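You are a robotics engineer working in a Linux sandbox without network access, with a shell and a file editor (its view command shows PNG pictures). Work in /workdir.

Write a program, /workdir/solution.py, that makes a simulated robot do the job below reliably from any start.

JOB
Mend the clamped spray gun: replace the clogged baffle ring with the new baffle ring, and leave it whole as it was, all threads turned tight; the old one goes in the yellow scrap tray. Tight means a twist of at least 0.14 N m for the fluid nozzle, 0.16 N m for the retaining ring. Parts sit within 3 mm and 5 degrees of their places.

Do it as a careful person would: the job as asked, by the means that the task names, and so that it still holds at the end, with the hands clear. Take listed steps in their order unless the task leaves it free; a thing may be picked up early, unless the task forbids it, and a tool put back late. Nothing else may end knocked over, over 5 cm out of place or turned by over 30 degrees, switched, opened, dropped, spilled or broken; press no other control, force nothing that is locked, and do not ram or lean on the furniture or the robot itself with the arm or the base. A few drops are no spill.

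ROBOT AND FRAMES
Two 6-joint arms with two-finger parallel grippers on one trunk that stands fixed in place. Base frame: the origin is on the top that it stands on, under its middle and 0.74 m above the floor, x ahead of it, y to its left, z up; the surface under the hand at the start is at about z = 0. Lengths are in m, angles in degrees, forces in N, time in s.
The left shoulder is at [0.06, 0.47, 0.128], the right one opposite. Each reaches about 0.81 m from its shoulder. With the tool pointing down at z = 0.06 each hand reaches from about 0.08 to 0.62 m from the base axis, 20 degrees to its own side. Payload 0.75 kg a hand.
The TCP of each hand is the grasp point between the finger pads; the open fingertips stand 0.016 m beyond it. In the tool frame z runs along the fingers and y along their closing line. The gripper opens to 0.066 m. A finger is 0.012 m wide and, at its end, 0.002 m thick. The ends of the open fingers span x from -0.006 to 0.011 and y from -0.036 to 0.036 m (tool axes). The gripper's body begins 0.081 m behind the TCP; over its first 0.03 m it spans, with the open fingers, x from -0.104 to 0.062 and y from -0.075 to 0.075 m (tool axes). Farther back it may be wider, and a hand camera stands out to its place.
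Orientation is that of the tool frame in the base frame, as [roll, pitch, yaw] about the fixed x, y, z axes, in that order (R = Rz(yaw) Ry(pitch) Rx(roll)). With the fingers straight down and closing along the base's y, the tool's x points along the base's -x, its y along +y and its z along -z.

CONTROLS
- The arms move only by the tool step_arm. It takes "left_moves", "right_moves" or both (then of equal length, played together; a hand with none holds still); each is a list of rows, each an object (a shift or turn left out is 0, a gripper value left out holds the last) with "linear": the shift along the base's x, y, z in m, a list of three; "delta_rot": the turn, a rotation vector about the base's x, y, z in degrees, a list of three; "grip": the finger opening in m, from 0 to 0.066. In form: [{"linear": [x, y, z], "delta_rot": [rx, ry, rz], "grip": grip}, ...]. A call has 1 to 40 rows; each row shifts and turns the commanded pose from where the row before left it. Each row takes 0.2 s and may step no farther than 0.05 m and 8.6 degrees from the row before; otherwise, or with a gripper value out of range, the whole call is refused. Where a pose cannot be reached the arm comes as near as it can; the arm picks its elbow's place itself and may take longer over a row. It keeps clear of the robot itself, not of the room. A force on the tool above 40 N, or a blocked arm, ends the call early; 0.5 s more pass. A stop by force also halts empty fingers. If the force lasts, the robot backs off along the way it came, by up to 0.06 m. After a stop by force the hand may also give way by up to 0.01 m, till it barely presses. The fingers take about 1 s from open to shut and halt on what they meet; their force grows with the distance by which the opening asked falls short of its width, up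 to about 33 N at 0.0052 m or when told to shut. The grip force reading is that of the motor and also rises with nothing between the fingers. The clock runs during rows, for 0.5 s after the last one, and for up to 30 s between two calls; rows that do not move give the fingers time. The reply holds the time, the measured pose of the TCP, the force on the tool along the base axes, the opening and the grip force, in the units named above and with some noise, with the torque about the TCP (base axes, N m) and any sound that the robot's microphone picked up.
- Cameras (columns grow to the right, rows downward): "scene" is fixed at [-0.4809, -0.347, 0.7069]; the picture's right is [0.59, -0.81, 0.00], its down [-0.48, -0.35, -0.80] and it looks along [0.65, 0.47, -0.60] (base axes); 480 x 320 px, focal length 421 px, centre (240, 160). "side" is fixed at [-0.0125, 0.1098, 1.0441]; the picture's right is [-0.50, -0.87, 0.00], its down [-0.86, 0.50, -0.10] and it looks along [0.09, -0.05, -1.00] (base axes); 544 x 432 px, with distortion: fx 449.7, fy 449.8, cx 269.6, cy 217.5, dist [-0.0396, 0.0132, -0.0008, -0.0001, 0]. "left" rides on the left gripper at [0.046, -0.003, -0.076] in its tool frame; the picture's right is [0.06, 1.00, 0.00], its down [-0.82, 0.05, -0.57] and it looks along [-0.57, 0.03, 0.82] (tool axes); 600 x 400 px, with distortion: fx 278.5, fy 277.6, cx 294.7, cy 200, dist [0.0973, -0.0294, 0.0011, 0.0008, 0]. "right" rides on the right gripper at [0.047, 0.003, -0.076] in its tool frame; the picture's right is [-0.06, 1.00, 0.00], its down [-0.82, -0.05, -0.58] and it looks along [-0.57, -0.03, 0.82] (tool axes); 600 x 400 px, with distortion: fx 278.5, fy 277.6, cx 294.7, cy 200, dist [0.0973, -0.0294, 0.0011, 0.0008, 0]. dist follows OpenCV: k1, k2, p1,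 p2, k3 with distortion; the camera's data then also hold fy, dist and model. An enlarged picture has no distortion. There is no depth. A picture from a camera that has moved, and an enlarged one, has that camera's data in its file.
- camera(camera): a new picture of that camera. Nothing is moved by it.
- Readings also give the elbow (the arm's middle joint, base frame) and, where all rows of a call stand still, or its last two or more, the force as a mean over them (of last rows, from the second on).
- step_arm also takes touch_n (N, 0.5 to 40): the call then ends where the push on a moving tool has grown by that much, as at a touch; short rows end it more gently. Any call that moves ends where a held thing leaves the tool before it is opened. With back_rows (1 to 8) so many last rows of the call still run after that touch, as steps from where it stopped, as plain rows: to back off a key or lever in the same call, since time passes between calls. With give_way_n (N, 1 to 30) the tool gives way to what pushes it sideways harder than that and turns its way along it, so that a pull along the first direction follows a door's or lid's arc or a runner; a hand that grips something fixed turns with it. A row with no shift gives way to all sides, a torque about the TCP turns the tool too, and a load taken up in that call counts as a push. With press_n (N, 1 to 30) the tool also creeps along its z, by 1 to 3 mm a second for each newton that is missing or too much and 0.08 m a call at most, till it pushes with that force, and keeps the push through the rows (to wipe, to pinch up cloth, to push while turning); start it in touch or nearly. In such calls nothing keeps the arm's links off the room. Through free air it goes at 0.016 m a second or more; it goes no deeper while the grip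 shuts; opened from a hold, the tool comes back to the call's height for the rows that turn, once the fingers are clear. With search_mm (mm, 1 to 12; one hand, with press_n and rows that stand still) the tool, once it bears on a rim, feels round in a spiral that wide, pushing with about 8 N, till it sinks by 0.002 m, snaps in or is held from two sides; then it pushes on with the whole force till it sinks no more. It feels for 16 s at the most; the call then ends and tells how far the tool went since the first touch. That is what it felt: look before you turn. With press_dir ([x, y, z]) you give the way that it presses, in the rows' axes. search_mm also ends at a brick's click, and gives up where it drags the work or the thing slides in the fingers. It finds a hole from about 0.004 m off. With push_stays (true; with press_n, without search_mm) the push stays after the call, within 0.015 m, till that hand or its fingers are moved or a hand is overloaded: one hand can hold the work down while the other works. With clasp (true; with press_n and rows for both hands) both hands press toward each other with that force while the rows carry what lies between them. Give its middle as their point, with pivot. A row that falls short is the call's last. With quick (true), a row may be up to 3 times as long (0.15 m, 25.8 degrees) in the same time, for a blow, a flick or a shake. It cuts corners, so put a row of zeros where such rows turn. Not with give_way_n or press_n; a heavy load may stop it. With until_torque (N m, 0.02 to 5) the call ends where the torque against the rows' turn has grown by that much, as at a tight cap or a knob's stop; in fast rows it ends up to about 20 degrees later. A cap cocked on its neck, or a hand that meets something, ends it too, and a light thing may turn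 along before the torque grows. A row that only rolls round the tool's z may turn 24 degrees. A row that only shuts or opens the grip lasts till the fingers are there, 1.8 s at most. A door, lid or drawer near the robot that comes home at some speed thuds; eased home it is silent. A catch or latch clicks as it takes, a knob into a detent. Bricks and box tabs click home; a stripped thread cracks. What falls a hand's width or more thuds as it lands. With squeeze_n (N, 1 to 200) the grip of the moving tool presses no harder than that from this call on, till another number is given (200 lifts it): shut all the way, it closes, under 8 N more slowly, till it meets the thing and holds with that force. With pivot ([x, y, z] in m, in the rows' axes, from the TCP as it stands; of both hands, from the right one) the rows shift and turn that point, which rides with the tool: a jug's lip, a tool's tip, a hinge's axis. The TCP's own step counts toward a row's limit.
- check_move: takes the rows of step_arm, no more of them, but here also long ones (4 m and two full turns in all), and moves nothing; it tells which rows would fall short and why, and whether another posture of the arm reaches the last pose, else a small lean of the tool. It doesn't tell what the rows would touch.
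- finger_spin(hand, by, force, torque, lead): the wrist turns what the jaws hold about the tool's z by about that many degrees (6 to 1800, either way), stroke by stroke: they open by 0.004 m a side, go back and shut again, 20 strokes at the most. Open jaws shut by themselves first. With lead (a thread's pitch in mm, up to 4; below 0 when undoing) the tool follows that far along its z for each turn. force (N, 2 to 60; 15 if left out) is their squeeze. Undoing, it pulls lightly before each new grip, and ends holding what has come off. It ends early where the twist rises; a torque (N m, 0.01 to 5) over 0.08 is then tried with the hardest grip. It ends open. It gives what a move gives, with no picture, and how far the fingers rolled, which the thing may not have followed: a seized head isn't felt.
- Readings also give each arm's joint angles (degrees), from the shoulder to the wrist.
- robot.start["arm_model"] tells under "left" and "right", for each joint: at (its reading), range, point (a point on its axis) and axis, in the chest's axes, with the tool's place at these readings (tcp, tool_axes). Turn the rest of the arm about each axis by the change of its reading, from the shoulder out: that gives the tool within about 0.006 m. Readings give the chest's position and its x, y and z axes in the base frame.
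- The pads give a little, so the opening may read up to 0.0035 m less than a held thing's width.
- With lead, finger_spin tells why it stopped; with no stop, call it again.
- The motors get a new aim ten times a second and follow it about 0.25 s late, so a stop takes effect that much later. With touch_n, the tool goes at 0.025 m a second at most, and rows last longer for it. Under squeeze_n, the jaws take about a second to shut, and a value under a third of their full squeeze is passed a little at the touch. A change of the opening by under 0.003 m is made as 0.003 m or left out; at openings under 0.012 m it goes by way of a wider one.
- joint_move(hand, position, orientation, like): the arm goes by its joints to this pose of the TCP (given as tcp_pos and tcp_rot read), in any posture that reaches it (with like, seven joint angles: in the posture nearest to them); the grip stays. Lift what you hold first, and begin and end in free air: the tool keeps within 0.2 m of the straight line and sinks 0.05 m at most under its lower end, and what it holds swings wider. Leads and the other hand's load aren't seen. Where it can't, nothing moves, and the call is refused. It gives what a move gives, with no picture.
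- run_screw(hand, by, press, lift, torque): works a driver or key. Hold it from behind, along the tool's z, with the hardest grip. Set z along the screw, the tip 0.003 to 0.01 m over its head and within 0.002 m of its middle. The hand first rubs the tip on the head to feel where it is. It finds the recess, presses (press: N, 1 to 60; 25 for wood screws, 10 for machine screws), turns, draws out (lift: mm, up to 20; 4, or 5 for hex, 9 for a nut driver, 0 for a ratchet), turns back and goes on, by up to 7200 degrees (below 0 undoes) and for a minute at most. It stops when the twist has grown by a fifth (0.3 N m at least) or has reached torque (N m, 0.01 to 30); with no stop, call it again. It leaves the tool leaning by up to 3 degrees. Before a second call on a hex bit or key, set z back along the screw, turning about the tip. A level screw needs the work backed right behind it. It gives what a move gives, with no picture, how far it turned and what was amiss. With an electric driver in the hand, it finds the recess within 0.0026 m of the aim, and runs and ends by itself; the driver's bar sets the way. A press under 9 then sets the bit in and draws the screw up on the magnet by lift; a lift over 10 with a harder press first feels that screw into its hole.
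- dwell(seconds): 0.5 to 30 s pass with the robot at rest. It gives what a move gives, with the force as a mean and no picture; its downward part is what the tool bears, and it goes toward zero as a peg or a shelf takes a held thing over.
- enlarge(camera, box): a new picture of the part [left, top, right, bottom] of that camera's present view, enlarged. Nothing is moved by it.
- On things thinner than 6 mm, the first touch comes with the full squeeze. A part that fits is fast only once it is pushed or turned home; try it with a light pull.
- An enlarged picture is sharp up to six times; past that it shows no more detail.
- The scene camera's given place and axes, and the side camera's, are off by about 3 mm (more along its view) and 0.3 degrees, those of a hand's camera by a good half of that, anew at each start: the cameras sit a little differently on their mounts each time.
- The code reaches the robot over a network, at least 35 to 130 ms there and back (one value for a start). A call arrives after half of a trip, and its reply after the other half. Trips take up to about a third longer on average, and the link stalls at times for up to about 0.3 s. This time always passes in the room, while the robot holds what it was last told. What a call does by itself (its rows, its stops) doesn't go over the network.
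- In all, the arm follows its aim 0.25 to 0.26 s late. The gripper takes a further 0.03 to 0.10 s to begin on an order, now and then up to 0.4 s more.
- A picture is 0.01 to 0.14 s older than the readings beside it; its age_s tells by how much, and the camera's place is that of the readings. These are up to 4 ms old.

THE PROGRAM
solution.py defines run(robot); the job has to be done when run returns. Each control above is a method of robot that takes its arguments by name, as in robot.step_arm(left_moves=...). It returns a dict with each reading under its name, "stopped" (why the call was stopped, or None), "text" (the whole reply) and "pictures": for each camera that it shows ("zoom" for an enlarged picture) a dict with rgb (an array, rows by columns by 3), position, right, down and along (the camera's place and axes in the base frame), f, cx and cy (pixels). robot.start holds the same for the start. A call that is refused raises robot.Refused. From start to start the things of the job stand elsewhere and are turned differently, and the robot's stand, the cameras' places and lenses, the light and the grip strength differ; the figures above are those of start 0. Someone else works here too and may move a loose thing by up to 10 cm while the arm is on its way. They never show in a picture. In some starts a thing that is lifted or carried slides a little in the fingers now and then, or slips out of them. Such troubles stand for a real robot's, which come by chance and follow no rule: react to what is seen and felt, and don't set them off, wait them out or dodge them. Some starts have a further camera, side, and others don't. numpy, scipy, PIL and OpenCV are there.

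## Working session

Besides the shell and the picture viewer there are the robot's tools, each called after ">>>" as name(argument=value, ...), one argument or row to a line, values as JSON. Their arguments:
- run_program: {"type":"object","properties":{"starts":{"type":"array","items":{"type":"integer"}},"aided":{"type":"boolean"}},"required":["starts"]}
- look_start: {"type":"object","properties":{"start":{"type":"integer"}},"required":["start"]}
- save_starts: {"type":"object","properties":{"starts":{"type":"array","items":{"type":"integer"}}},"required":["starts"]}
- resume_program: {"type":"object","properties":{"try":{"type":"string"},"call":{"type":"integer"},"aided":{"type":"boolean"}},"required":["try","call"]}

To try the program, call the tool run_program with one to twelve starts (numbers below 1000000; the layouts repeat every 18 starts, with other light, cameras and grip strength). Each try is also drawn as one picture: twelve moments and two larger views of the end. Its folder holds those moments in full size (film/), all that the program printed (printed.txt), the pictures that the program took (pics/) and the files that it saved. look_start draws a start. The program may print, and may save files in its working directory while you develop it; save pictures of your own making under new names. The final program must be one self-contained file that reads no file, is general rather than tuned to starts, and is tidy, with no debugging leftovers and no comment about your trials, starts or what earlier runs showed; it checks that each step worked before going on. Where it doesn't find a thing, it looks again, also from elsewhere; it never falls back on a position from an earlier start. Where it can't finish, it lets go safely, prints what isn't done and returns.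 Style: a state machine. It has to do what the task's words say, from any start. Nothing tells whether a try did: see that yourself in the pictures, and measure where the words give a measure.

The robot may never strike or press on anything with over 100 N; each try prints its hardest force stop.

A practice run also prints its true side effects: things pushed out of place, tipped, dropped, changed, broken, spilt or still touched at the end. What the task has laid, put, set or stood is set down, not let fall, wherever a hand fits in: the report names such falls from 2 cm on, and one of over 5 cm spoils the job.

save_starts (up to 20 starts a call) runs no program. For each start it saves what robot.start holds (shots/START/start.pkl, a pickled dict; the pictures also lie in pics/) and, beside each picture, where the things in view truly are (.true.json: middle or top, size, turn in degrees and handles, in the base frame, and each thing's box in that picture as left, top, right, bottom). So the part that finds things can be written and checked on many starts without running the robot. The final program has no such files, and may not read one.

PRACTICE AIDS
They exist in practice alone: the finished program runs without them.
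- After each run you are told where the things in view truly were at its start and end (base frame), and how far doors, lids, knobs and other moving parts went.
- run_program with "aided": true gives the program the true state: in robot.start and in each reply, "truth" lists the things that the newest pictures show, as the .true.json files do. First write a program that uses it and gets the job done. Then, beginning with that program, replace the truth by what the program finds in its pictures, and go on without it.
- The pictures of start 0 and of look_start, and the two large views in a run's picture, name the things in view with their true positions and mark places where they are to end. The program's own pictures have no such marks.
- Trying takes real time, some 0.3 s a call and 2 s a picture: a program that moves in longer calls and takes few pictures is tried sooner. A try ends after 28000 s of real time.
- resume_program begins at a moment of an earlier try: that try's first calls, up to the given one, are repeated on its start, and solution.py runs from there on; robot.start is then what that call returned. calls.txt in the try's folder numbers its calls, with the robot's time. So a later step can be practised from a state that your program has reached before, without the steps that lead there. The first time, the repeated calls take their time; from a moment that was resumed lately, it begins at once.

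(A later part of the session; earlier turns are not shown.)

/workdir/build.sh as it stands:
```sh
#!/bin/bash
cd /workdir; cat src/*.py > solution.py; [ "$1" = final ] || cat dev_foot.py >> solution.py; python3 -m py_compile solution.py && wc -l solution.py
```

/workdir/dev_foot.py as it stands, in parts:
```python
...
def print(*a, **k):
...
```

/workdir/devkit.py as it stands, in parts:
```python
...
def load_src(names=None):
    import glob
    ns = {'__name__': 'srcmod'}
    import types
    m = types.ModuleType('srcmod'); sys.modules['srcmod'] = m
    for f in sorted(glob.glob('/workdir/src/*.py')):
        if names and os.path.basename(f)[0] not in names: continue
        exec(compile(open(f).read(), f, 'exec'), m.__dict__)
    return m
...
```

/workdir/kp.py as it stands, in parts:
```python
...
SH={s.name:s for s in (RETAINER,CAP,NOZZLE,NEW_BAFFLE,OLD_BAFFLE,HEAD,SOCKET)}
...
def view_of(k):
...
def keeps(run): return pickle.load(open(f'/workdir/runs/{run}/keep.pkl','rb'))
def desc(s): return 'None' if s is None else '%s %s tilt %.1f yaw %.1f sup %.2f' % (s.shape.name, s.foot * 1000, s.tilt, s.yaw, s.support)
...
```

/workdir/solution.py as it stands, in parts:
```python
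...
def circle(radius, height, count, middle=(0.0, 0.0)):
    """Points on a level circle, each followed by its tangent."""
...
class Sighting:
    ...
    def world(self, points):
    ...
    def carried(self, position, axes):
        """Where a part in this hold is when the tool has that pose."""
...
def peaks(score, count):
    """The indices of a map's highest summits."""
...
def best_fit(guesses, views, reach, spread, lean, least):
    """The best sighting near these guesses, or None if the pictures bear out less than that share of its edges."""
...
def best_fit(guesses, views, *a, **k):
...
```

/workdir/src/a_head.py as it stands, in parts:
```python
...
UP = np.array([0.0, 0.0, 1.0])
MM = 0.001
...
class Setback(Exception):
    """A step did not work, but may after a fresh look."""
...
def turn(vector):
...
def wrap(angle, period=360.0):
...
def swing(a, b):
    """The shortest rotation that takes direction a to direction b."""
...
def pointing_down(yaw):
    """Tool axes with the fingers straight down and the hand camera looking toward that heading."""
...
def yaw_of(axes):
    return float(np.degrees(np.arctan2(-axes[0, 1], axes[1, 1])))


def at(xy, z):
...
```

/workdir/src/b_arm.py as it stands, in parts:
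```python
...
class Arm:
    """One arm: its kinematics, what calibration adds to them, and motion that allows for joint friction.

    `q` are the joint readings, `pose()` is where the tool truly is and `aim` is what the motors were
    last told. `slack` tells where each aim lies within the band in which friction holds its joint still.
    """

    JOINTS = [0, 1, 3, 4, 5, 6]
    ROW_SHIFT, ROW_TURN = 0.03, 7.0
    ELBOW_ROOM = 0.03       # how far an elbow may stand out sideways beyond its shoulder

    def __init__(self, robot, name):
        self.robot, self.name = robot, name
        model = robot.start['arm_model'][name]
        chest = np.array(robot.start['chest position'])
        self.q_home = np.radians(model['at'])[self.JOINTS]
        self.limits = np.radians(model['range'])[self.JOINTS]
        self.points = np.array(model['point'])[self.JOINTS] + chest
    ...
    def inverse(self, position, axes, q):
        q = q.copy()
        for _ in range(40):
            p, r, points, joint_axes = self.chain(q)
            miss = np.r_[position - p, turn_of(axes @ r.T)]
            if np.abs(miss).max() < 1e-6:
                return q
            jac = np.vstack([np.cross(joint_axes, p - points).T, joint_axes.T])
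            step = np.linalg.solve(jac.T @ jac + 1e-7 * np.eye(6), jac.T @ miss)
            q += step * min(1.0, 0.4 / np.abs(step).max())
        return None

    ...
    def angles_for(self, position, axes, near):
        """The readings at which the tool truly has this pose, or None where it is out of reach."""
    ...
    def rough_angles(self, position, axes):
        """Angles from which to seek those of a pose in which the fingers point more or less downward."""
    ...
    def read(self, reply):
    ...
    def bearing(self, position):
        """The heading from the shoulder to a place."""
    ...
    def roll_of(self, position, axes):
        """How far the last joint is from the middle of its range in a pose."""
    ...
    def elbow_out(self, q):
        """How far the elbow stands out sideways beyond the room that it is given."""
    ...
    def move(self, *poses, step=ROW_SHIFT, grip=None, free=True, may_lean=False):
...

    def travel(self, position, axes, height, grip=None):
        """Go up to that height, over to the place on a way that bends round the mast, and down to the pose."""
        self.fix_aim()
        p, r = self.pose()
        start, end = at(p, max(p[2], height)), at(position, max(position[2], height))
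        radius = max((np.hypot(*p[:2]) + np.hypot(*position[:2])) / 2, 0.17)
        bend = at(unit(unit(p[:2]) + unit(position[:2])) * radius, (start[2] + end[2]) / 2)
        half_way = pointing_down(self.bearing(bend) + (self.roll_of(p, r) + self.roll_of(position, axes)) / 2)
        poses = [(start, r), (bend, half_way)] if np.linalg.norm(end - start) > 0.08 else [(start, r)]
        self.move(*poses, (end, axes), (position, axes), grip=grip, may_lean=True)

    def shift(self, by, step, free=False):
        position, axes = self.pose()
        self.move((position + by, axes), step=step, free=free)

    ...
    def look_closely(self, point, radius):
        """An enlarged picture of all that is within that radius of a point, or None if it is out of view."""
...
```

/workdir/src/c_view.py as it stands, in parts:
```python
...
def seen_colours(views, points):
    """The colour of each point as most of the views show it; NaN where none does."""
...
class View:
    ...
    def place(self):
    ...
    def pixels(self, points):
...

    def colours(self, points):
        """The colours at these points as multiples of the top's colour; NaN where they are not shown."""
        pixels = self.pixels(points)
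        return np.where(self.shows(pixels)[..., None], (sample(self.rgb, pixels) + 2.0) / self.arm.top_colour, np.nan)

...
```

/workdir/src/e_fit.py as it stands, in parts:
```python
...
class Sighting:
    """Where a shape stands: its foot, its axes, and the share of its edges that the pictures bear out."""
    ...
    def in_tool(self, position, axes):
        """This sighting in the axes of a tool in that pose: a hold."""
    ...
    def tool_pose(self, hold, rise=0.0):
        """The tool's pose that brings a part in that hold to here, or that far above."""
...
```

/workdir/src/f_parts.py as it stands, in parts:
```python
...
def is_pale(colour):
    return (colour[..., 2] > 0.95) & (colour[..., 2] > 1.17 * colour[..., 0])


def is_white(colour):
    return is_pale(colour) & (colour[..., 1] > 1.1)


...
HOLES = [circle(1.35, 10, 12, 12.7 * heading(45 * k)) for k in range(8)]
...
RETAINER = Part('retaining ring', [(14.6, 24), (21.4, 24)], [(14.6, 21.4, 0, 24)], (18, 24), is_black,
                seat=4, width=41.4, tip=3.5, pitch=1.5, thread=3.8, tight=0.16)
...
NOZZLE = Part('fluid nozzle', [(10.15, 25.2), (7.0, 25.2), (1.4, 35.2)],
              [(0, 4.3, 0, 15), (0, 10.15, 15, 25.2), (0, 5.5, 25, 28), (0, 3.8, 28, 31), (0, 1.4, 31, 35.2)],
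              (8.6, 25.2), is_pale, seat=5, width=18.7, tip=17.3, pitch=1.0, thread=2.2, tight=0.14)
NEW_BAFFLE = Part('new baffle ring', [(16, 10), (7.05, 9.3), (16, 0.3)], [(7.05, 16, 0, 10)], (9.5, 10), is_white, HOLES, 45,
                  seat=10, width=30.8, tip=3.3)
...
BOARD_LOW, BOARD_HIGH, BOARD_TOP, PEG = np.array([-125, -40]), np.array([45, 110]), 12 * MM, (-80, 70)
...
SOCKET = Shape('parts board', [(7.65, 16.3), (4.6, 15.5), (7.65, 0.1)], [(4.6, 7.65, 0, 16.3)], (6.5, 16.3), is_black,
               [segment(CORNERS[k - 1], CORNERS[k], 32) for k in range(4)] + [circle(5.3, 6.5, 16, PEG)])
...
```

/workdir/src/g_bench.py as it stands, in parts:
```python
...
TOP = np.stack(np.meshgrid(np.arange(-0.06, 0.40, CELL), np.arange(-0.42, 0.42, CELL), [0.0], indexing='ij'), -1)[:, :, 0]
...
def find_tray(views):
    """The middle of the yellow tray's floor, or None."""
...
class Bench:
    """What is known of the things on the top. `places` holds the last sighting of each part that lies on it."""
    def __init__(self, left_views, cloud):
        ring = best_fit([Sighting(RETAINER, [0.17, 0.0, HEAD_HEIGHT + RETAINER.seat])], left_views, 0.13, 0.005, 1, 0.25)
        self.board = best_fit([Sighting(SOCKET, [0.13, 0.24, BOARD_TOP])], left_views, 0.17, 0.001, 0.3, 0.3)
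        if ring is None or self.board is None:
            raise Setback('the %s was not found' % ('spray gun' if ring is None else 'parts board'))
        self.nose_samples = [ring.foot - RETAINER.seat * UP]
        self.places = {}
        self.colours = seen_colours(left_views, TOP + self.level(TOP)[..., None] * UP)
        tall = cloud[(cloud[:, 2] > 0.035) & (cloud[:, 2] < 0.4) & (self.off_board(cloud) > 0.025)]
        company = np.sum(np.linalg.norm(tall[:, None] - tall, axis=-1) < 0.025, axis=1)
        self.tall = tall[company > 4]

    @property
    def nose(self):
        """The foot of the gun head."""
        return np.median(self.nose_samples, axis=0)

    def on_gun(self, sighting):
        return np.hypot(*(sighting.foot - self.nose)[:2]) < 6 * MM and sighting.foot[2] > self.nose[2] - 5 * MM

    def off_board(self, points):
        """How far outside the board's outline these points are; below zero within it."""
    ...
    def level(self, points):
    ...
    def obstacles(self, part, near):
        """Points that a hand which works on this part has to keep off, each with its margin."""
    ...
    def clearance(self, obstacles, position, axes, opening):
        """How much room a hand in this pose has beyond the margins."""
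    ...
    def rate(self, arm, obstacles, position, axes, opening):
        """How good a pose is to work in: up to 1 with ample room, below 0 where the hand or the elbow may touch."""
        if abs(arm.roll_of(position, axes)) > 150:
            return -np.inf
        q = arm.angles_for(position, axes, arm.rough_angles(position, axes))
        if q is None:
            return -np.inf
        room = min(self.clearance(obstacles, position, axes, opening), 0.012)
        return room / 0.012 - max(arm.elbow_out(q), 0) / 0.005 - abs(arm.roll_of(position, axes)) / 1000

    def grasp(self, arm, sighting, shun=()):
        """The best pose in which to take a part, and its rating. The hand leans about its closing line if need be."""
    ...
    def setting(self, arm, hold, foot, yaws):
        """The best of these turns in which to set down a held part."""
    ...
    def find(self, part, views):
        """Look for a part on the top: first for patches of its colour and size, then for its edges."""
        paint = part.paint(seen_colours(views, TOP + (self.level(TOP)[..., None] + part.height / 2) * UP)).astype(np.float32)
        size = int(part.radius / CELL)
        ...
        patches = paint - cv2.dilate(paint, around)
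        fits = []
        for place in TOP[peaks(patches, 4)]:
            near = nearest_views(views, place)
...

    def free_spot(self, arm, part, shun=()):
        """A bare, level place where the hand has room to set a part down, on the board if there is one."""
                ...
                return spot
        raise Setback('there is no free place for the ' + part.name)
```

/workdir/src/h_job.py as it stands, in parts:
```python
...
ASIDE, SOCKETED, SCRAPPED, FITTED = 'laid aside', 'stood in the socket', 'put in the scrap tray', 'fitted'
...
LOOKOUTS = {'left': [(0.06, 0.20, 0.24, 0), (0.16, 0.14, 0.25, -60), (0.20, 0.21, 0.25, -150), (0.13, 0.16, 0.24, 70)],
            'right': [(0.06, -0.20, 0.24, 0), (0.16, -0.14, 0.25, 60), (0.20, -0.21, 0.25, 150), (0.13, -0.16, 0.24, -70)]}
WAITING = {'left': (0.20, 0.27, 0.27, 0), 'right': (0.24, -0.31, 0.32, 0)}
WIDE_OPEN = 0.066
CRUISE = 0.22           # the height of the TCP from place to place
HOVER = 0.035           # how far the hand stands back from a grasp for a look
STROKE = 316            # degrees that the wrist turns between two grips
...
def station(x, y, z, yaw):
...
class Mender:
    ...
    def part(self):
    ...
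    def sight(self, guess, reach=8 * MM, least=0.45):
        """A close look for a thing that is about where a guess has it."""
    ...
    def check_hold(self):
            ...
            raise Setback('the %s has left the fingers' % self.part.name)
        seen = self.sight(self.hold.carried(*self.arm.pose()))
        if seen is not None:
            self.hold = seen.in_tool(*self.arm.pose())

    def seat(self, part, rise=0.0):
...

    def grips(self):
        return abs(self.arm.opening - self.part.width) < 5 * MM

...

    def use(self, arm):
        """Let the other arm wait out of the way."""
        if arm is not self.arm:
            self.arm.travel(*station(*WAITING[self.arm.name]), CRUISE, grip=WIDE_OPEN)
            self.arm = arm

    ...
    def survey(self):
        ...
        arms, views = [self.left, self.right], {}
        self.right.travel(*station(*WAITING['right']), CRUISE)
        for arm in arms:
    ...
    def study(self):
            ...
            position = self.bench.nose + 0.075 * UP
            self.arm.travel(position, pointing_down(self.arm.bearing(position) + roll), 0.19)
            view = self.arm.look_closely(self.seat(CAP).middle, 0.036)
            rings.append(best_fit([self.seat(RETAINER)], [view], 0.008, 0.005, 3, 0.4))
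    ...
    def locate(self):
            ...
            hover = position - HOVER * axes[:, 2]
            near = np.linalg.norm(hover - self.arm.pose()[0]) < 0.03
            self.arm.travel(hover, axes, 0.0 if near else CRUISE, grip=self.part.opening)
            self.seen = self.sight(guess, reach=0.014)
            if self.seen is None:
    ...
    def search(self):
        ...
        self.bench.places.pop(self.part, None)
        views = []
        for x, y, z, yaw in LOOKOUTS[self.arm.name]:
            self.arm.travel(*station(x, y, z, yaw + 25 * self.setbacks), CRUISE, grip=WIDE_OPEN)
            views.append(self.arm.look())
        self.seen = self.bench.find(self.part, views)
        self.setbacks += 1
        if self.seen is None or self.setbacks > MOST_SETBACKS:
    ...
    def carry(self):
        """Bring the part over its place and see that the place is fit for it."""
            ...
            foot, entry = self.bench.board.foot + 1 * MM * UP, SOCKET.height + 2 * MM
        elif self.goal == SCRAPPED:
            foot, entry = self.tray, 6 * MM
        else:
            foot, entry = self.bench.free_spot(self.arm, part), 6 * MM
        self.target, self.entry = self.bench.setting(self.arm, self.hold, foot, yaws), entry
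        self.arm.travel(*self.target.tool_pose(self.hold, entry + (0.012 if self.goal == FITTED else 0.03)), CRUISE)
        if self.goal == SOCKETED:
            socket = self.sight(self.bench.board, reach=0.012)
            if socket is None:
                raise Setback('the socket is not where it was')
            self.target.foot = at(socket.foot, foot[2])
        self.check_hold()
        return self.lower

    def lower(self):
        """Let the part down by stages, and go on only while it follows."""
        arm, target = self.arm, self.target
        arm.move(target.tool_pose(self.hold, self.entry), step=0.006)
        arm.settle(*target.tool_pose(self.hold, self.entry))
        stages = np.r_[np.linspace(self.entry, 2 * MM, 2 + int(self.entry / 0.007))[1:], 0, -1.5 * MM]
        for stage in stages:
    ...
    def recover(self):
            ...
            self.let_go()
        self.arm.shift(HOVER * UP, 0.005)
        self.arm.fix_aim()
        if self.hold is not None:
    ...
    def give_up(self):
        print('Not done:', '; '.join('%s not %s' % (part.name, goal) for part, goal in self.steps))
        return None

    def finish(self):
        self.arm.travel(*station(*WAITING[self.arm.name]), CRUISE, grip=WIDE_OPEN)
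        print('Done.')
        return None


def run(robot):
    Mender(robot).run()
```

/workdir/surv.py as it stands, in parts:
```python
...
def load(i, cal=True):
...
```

View /workdir/view/a.png

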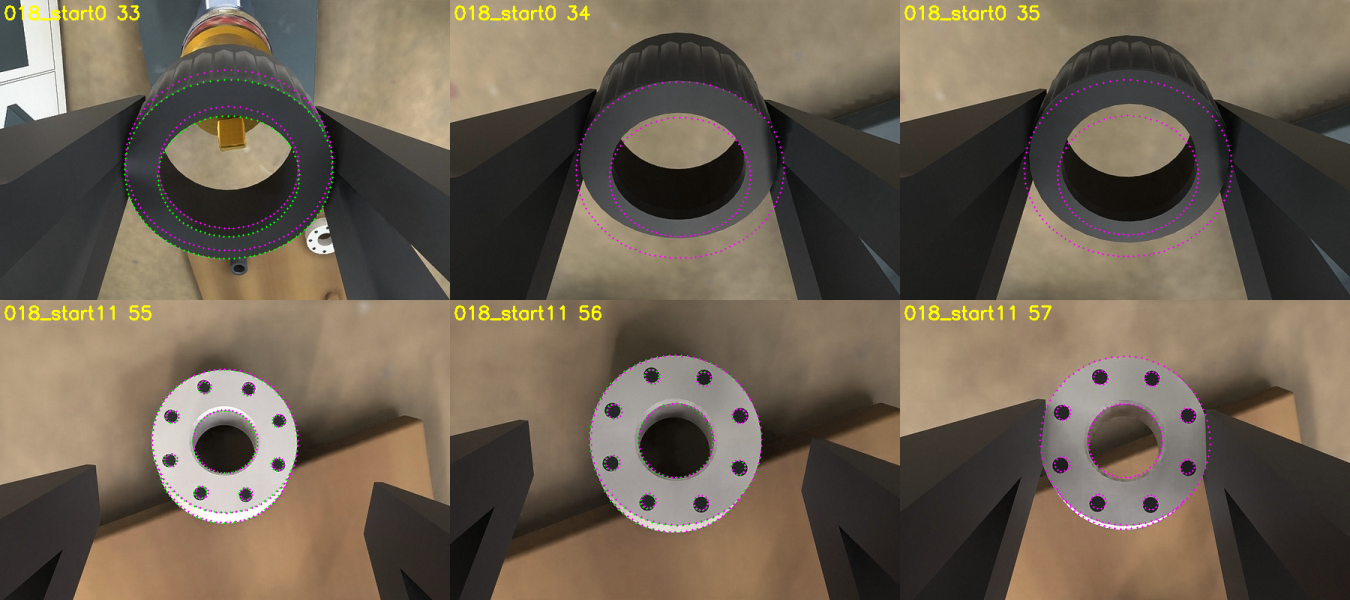

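```bash
cd /workdir; cat > t16.py <<'E'
from surv import *
L,R,views,cloud,T=load(11)
V=[v for v in views if v.arm is L]; L.top_colour=np.nanmedian(seen_colours(V,TOP[::3,::3]),axis=(0,1))
B=Bench(V,cloud); n=B.find(NEW_BAFFLE,V); r,p,A=B.grasp(L,n); hold=n.in_tool(p,A)
print(np.degrees(L.limits).T, r)
L.q=L.angles_for(p+0.025*UP,A,L.rough_angles(p,A)); print(np.degrees(L.q))
foot=B.nose+0.01*UP; obs=B.obstacles(NEW_BAFFLE,foot)
for yaw in range(0,360,45):
    t=Sighting(NEW_BAFFLE,foot,turn(UP*np.radians(yaw))); P,Ax=t.tool_pose(hold); q=L.inverse(P,Ax,L.rough_angles(P,Ax))
    print(yaw,'toolyaw %.0f roll %.0f'%(yaw_of(Ax),L.roll_of(P,Ax)),Ax[:,2],None if q is None else np.degrees(q),'clear %.1f'%(1000*B.clearance(obs,P,Ax,0.048)),'%.2f'%B.rate(L,obs,P,Ax,0.048),[L.angles_for(at(P,z),Ax,L.rough_angles(P,Ax)) is not None for z in (0.17,0.19,0.22)])
E
python3 t16.py
```

```text
[[-175. -104.    2. -175. -105. -175.]
 [ 175.   70.  178.  175.  126.  175.]] -0.014415420320086247
[ 98.86 -11.02 140.17  -7.81  64.63  26.47]
0 toolyaw -114 roll -31 [ 0.26  0.59 -0.77] None clear 10.4 -inf [False, False, False]
45 toolyaw -69 roll 13 [-0.23  0.6  -0.77] None clear 38.6 -inf [False, False, False]
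90 toolyaw -24 roll 57 [-0.59  0.26 -0.77] [ 70.43  50.98  33.24  33.06 121.17  57.49] clear 18.2 0.94 [True, False, False]
135 toolyaw 21 roll 102 [-0.6  -0.23 -0.77] [65.81 24.97 79.31 40.56 81.07 78.33] clear 4.4 0.26 [True, True, True]
180 toolyaw 66 roll 148 [-0.26 -0.59 -0.77] [ 71.25   7.21 105.82  40.02  42.69 113.06] clear 31.4 0.85 [True, True, True]
225 toolyaw 111 roll -166 [ 0.23 -0.6  -0.77] [  87.75    3.38  110.88  -24.89   29.56 -143.44] clear 5.0 -inf [True, True, True]
270 toolyaw 156 roll -120 [ 0.59 -0.26 -0.77] [ 98.48  16.94  91.9  -42.83  65.82 -89.1 ] clear -65.8 -5.61 [True, True, True]
315 toolyaw -159 roll -75 [ 0.6   0.23 -0.77] [ 97.08  38.93  55.51 -35.8  104.09 -65.04] clear -52.8 -4.47 [True, True, True]
```

```bash
cd /workdir; python3 - <<'E'
def edit(p,*pairs):
    p='/workdir/src/'+p; s=open(p).read()
    for a,b in pairs:
        assert s.count(a)==1,(p,a,s.count(a)); s=s.replace(a,b)
    open(p,'w').write(s)
edit('f_parts.py',('''    return (colour[..., 2] > 0.95) & (colour[..., 2] > 1.17 * colour[..., 0])


def is_white(colour):
    return is_pale(colour) & (colour[..., 1] > 1.1)
''','''    return (colour[..., 2] > 0.7) & (colour[..., 2] > 1.15 * colour[..., 0])
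'''),('is_white, HOLES','is_pale, HOLES'))
edit('b_arm.py',('''        poses = [(start, r), (bend, half_way)] if np.linalg.norm(end - start) > 0.08 else [(start, r)]
        self.move(*poses, (end, axes), (position, axes), grip=grip, may_lean=True)
''','''        poses = [(start, pointing_down(yaw_of(r))), (bend, half_way), (end, pointing_down(yaw_of(axes))), (position, axes)]
        self.move(*(poses if np.linalg.norm(end - start) > 0.08 else poses[:1] + poses[2:]), grip=grip, may_lean=True)
'''),
('''    def travel(self, position, axes, height, grip=None):
        """Go up to that height, over to the place on a way that bends round the mast, and down to the pose."""''','''    def travel(self, position, axes, grip=None):
        """Go up, over to the place with the fingers down and on a way that bends round the mast, and down to the pose."""'''),
("at(p, max(p[2], height)), at(position, max(position[2], height))","at(p, max(p[2], self.CRUISE)), at(position, max(position[2], self.CRUISE))"),
("    ELBOW_ROOM = 0.03 ","    CRUISE = 0.22           # the height of the TCP from place to place\n    ELBOW_ROOM = 0.03 "),
('''    def shift(self, by, step, free=False):
        position, axes = self.pose()
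        self.move((position + by, axes), step=step, free=free)''','''    def shift(self, by, step, free=False, may_lean=False):
        position, axes = self.pose()
        self.move((position + by, axes), step=step, free=free, may_lean=may_lean)'''))
edit('a_head.py',('''    return float(np.degrees(np.arctan2(-axes[0, 1], axes[1, 1])))''','''    """The heading of the hand camera once the tool is set upright."""
    across = swing(axes[:, 2], -UP) @ axes[:, 1]
    return float(np.degrees(np.arctan2(-across[0], across[1])))'''))
edit('c_view.py',('''    def colours(self, points):''','''    def hide(self, points):
        """Leave out what lies behind these points, the fingers and the room between them."""
        corners = np.vstack([self.pixels(points), np.argwhere(self.hidden)[:, ::-1]]).astype(np.int32)
        self.hidden = cv2.dilate(cv2.fillConvexPoly(self.hidden.copy(), cv2.convexHull(corners), 1), np.ones((9, 9)))

    def colours(self, points):'''))
edit('g_bench.py',('''        room = min(self.clearance(obstacles, position, axes, opening), 0.012)
        return room / 0.012 - max(arm.elbow_out(q), 0) / 0.005 - abs(arm.roll_of(position, axes)) / 1000''','''        room = min(self.clearance(obstacles, position, axes, opening), 0.012)
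        play = min(np.degrees(np.abs(arm.limits - q[:, None]).min()), 20)
        return room / 0.012 - max(arm.elbow_out(q), 0) / 0.005 - (20 - play) / 15 - abs(arm.roll_of(position, axes)) / 1000'''),
('''        self.board = best_fit([Sighting(SOCKET, [0.13, 0.24, BOARD_TOP])], left_views, 0.17, 0.001, 0.3, 0.3)
        if ring is None or self.board is None:
            raise Setback('the %s was not found' % ('spray gun' if ring is None else 'parts board'))
        self.nose_samples = [ring.foot - RETAINER.seat * UP]
        self.places = {}
        self.colours = seen_colours(left_views, TOP + self.level(TOP)[..., None] * UP)
''','''        if ring is None:
            raise Setback('the spray gun was not found')
        self.nose_samples = [ring.foot - RETAINER.seat * UP]
        self.places, self.board, self.colours = {}, None, np.full(TOP.shape, np.nan)
        self.update(left_views)
'''),
('''    @property
    def nose(self):''','''    def update(self, views):
        """Take in where the board lies and what covers the top, as far as these views show it."""
        if NOZZLE not in self.places:
            self.board = best_fit([Sighting(SOCKET, [0.13, 0.24, BOARD_TOP])], views, 0.17, 0.001, 0.3, 0.4) or self.board
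        if self.board is None:
            raise Setback('the parts board was not found')
        colours = seen_colours(views, TOP + self.level(TOP)[..., None] * UP)
        self.colours = np.where(np.isnan(colours), self.colours, colours)

    @property
    def nose(self):'''),
("peaks(patches, 4)","peaks(patches, 5)"))
edit('h_job.py',
("CRUISE = 0.22           # the height of the TCP from place to place\n",""),
('''        seen = self.sight(self.hold.carried(*self.arm.pose()))
        if seen is not None:
            self.hold = seen.in_tool(*self.arm.pose())
''','''        pose, grip = self.arm.pose(), self.hold.world(self.part.tip * UP)
        slid = [Sighting(self.part, grip + tip @ (self.hold.foot - grip) + slide * UP, tip @ self.hold.axes).carried(*pose)
                for slide in (0, 3 * MM, 6 * MM) for tip in turn(np.radians([[0, 0, 0], [0, -12, 0], [0, 12, 0]]))]
        view = self.arm.look_closely(slid[0].middle, self.part.radius + 0.014)
        seen = best_fit(slid, [view], 0.008, 0.005, 10, 0.45)
        if seen is not None:
            self.hold = seen.in_tool(*pose)

    def look(self):
        """A wide picture, without what the hand holds."""
        view = self.arm.look()
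        if self.hold is not None:
            outline = np.vstack([circle(self.part.radius, z, 16)[:, :3] for z in (0, self.part.height)])
            view.hide(self.hold.carried(*self.arm.pose()).world(outline))
        return view

    def look_round(self):
        """Look over this arm's side of the top from several places, which differ with each setback."""
        views = []
        for x, y, z, yaw in LOOKOUTS[self.arm.name]:
            self.arm.travel(*station(x, y, z, yaw + wrap(20 * self.setbacks, 60)), grip=None if self.hold else WIDE_OPEN)
            views.append(self.look())
        self.bench.update(views)
        self.tray = find_tray(views) if self.arm is self.right else self.tray
        return views

    def shows_all_round(self, paint, place, radius):
        """Whether a fresh picture has that paint all round a place."""
        disc = place + np.array([circle(share * radius, 0.0, 24)[:, :3] for share in (0.2, 0.4, 0.6, 0.8, 1.0)])
        colours = self.look().colours(disc).reshape(-1, 3)
        colours = colours[~np.isnan(colours[:, 0])]
        return len(colours) > 20 and np.mean(paint(colours)) > 0.9
'''),
("self.arm.travel(*station(*WAITING[self.arm.name]), CRUISE, grip=WIDE_OPEN)\n            self.arm = arm","self.wait()\n            self.arm = arm"),
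('''    def use(self, arm):''','''    def rise(self):
        self.arm.shift(np.clip(Arm.CRUISE - self.arm.pose()[0][2], 0, HOVER) * UP, 0.005, may_lean=True)

    def wait(self):
        self.arm.travel(*station(*WAITING[self.arm.name]), grip=WIDE_OPEN)

    def use(self, arm):'''),
("self.right.travel(*station(*WAITING['right']), CRUISE)","self.right.travel(*station(*WAITING['right']))"),
('''            self.arm.travel(position, pointing_down(self.arm.bearing(position) + roll), 0.19)
''','''            go = self.arm.move if rings else self.arm.travel
            pose = position, pointing_down(self.arm.bearing(position) + roll)
            self.arm.move(pose) if rings else self.arm.travel(*pose)
'''.replace("            go = self.arm.move if rings else self.arm.travel\n","")),
('''            near = np.linalg.norm(hover - self.arm.pose()[0]) < 0.03
            self.arm.travel(hover, axes, 0.0 if near else CRUISE, grip=self.part.opening)
''','''            self.go(hover, axes, grip=self.part.opening)
'''),
('''            pose = position, pointing_down(self.arm.bearing(position) + roll)
            self.arm.move(pose) if rings else self.arm.travel(*pose)
''','''            self.go(position, pointing_down(self.arm.bearing(position) + roll))
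'''),
('''    def grips(self):''','''    def go(self, position, axes, grip=None):
        if np.linalg.norm(position - self.arm.pose()[0]) < 0.03:
            self.arm.move((position, axes), grip=grip, may_lean=True)
        else:
            self.arm.travel(position, axes, grip)

    def grips(self):'''),
('''        views = []
        for x, y, z, yaw in LOOKOUTS[self.arm.name]:
            self.arm.travel(*station(x, y, z, yaw + 25 * self.setbacks), CRUISE, grip=WIDE_OPEN)
            views.append(self.arm.look())
        self.seen = self.bench.find(self.part, views)
''','''        self.seen = self.bench.find(self.part, self.look_round())
'''),
('''        elif self.goal == SCRAPPED:
            foot, entry = self.tray, 6 * MM
        else:
            foot, entry = self.bench.free_spot(self.arm, part), 6 * MM
        self.target, self.entry = self.bench.setting(self.arm, self.hold, foot, yaws), entry
        self.arm.travel(*self.target.tool_pose(self.hold, entry + (0.012 if self.goal == FITTED else 0.03)), CRUISE)
        if self.goal == SOCKETED:
            socket = self.sight(self.bench.board, reach=0.012)
            if socket is None:
                raise Setback('the socket is not where it was')
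''','''        elif self.goal == SCRAPPED:
            foot, entry = self.tray, 6 * MM
        else:
            foot, entry = self.bench.free_spot(self.arm, part), 6 * MM
        if foot is None:
            return self.find_place
        self.target, self.entry = self.bench.setting(self.arm, self.hold, foot, yaws), entry
        if self.goal in (ASIDE, SCRAPPED):
            self.arm.travel(*self.target.tool_pose(self.hold, 0.18))
            if not (self.shows_all_round(is_wood, foot, part.radius + 4 * MM) if self.goal == ASIDE else
                    self.shows_all_round(is_yellow, foot, 0.04)):
                return self.find_place
            self.arm.move(self.target.tool_pose(self.hold, entry + 0.03), may_lean=True)
        else:
            self.arm.travel(*self.target.tool_pose(self.hold, entry + (0.012 if self.goal == FITTED else 0.03)))
        if self.goal == SOCKETED:
            socket = self.sight(self.bench.board, reach=0.012)
            if socket is None:
                return self.find_place
'''),
('''    def lower(self):''','''    def find_place(self):
        """The part's place is not as it was: look round, with the part in the hand."""
        self.look_round()
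        raise Setback('the place for the %s had to be sought again' % self.part.name)

    def lower(self):'''),
("        self.arm.shift(HOVER * UP, 0.005)\n","        self.rise()\n"),
('''for part, goal in self.steps))
        return None
''','''for part, goal in self.steps))
        actions = [self.let_go, self.rise, self.wait]
        if self.hold is not None and self.grips():
            self.steps = [(self.part, ASIDE)]
            actions.insert(0, lambda: self.carry() == self.lower and self.lower())
        for action in actions:
            try:
                action()
            except (Setback, self.robot.Refused) as setback:
                print('While letting go:', setback)
        return None
'''),
("        self.arm.travel(*station(*WAITING[self.arm.name]), CRUISE, grip=WIDE_OPEN)\n        print('Done.')","        self.wait()\n        print('Done.')"))
edit('g_bench.py',("        raise Setback('there is no free place for the ' + part.name)","        return None"))
E
./build.sh; grep -n "CRUISE" solution.py | cut -c1-120; python3 t13.py | grep -v top | cut -c1-140 | head -18
cat > t17.py <<'E'
from kp import *
for run,pics in (('018_start0',(33,34,35)),('018_start11',(57,))):
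  for k in keeps(run):
    if k['pic'] in pics:
        v=view_of(k); part=SH[k['name']]; pose=k['tool']; hold=Sighting(part,*k['guess']).in_tool(*pose); grip=hold.world(part.tip*UP); t=time.time()
        slid = [Sighting(part, grip + tip @ (hold.foot - grip) + slide * UP, tip @ hold.axes).carried(*pose) for slide in (0, 3 * MM, 6 * MM) for tip in turn(np.radians([[0, 0, 0], [0, -12, 0], [0, 12, 0]]))]
        s=best_fit(slid,[v],0.008,0.005,10,0.45); print(desc(s),k['truth'],s and s.in_tool(*pose).foot*1000,time.time()-t)
E
python3 t17.py
```

```text
1539 solution.py
88:    CRUISE = 0.22           # the height of the TCP from place to place
289:        start, end = at(p, max(p[2], self.CRUISE)), at(position, max(position[2], self.CRUISE))
1208:        self.arm.shift(np.clip(Arm.CRUISE - self.arm.pose()[0][2], 0, HOVER) * UP, 0.005, may_lean=True)
    ring [-8.45 -1.27  0.  ] tilt 0/0 sup 0.90 grasp 1.00 yaw -80 rel 0 abs 0 others [0.95, 0.95, 1.0] t 3.7 6.1 9.0 9.3
    ring [ 3.52 -0.74  0.  ] tilt 0/0 sup 0.89 grasp 0.37 yaw -90 rel 10 abs 10 others [0.96, 0.99, 0.94] t 3.6 6.4 6.9 7.4
    ring [ 7.23 -3.68  0.  ] tilt 0/0 sup 0.87 grasp 1.00 yaw -80 rel 0 abs 0 others [1.0, 0.96, 1.0] t 3.7 6.2 7.4 7.6
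    ring [-4.66  2.17  0.  ] tilt 0/0 sup 0.90 grasp 0.85 yaw 140 rel 0 abs 0 others [0.95, 0.95, np.float64(0.68)] t 3.6 5.5 6.3 6.6
    ring [4.47 0.03 0.  ] tilt 0/0 sup 0.84 grasp 0.92 yaw -130 rel 0 abs 0 others [0.93, 0.99, 0.87] t 3.6 5.8 6.0 6.2
    ring [-1.9   0.99  0.  ] tilt 0/0 sup 0.87 grasp 0.43 yaw -70 rel 0 abs 0 others [0.94, 0.95, np.float64(0.68)] t 3.7 5.8 6.0 6.5
    ring [-0.75 -4.46  0.  ] tilt 0/0 sup 0.83 grasp 0.99 yaw -100 rel 0 abs 0 others [0.97, 0.88, 0.95] t 3.7 6.2 7.3 7.5
    ring [-10.52  -0.77   0.  ] tilt 0/0 sup 0.88 grasp -0.21 yaw -90 rel 20 abs 20 others [0.95, 1.0, np.float64(0.71)] t 3.4 5.5 5.7 6.4
    ring [-3.3   1.75  0.  ] tilt 0/0 sup 0.76 grasp 0.90 yaw -0 rel 0 abs 0 others [0.98, 1.0, np.float64(0.64)] t 3.3 5.7 5.9 6.3
    ring [ 1.81 -1.32  0.  ] tilt 0/0 sup 0.88 grasp 0.92 yaw -10 rel 0 abs 0 others [0.95, 1.0, 0.94] t 3.7 6.0 6.2 6.4
    ring [ 1.04 -2.53  0.  ] tilt 0/0 sup 0.82 grasp 0.30 yaw -10 rel 0 abs 0 others [np.float64(0.75), 0.93, 1.0] t 3.3 5.7 5.9 6.4
    ring [-5.9  -1.    0.52] tilt 30/31 sup 0.82 grasp -0.02 yaw -76 rel 40 abs 17 others [0.97, 1.0, np.float64(0.82)] t 3.2 5.2 5.3 6.0
    ring [ 3.18 -2.44  0.  ] tilt 0/0 sup 0.78 grasp 0.01 yaw -20 rel 0 abs 0 others [0.97, 0.93, np.float64(0.78)] t 3.2 5.6 5.7 6.2
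    ring [-0.52 -1.52 -0.34] tilt 37/38 sup 0.81 grasp 0.91 yaw 170 rel 0 abs 37 others [0.95, 1.0, np.float64(0.94)] t 3.2 5.2 5.4 5.6
    ring [ 0.83 -0.22  0.  ] tilt 0/0 sup 0.89 grasp -0.15 yaw -140 rel 0 abs 0 others [np.float64(0.71), 0.92, np.float64(0.89)] t 3.2 5.3 
    ring [-2.62  0.75 -0.97] tilt 39/41 sup 0.78 grasp -0.05 yaw -34 rel 40 abs 18 others [0.92, 0.96, np.float64(0.79)] t 3.2 5.0 5.1 5.7
    ring [-0.03  1.11  0.  ] tilt 0/0 sup 0.92 grasp 1.00 yaw -70 rel 0 abs 0 others [0.97, 0.96, 0.95] t 3.2 5.3 7.1 7.4
    ring [ 2.81 -0.94  0.  ] tilt 0/0 sup 0.77 grasp 0.33 yaw -70 rel 10 abs 10 others [0.94, 0.98, np.float64(0.95)] t 3.2 5.2 5.3 5.8
retaining ring [171.35  41.15 179.37] tilt 0.8 yaw 46.2 sup 0.80 {'name': 'retaining ring', 'centre': [0.179, 0.041, 0.192], 'size': [0.043, 0.043, 0.024], 'yaw': 93.0, 'tilt': 1, 'foot_top_z': [0.18, 0.204]} [-1.51  0.04 18.08] 0.16928458213806152
retaining ring [ 91.72 143.36  33.15] tilt 6.6 yaw -150.1 sup 0.94 {'name': 'retaining ring', 'centre': [0.1, 0.144, 0.045], 'size': [0.043, 0.043, 0.024], 'yaw': -100.0, 'tilt': 7, 'foot_top_z': [0.03, 0.06]} [ 0.64 -0.18 22.99] 0.16286635398864746
retaining ring [ 91.83 143.27  31.19] tilt 0.4 yaw -149.9 sup 0.86 {'name': 'retaining ring', 'centre': [0.101, 0.145, 0.043], 'size': [0.043, 0.043, 0.024], 'yaw': -100.0, 'tilt': 1, 'foot_top_z': [0.031, 0.056]} [-0.75  0.21 22.09] 0.18207073211669922
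new baffle ring [ 58.92 291.37  32.22] tilt 30.7 yaw 33.6 sup 0.80 {'name': 'new baffle ring', 'centre': [0.063, 0.294, 0.036], 'size': [0.032, 0.032, 0.01], 'yaw': -7.0, 'tilt': 30, 'foot_top_z': [0.021, 0.052]} [-3.81 -0.11 20.09] 0.15259242057800293
```

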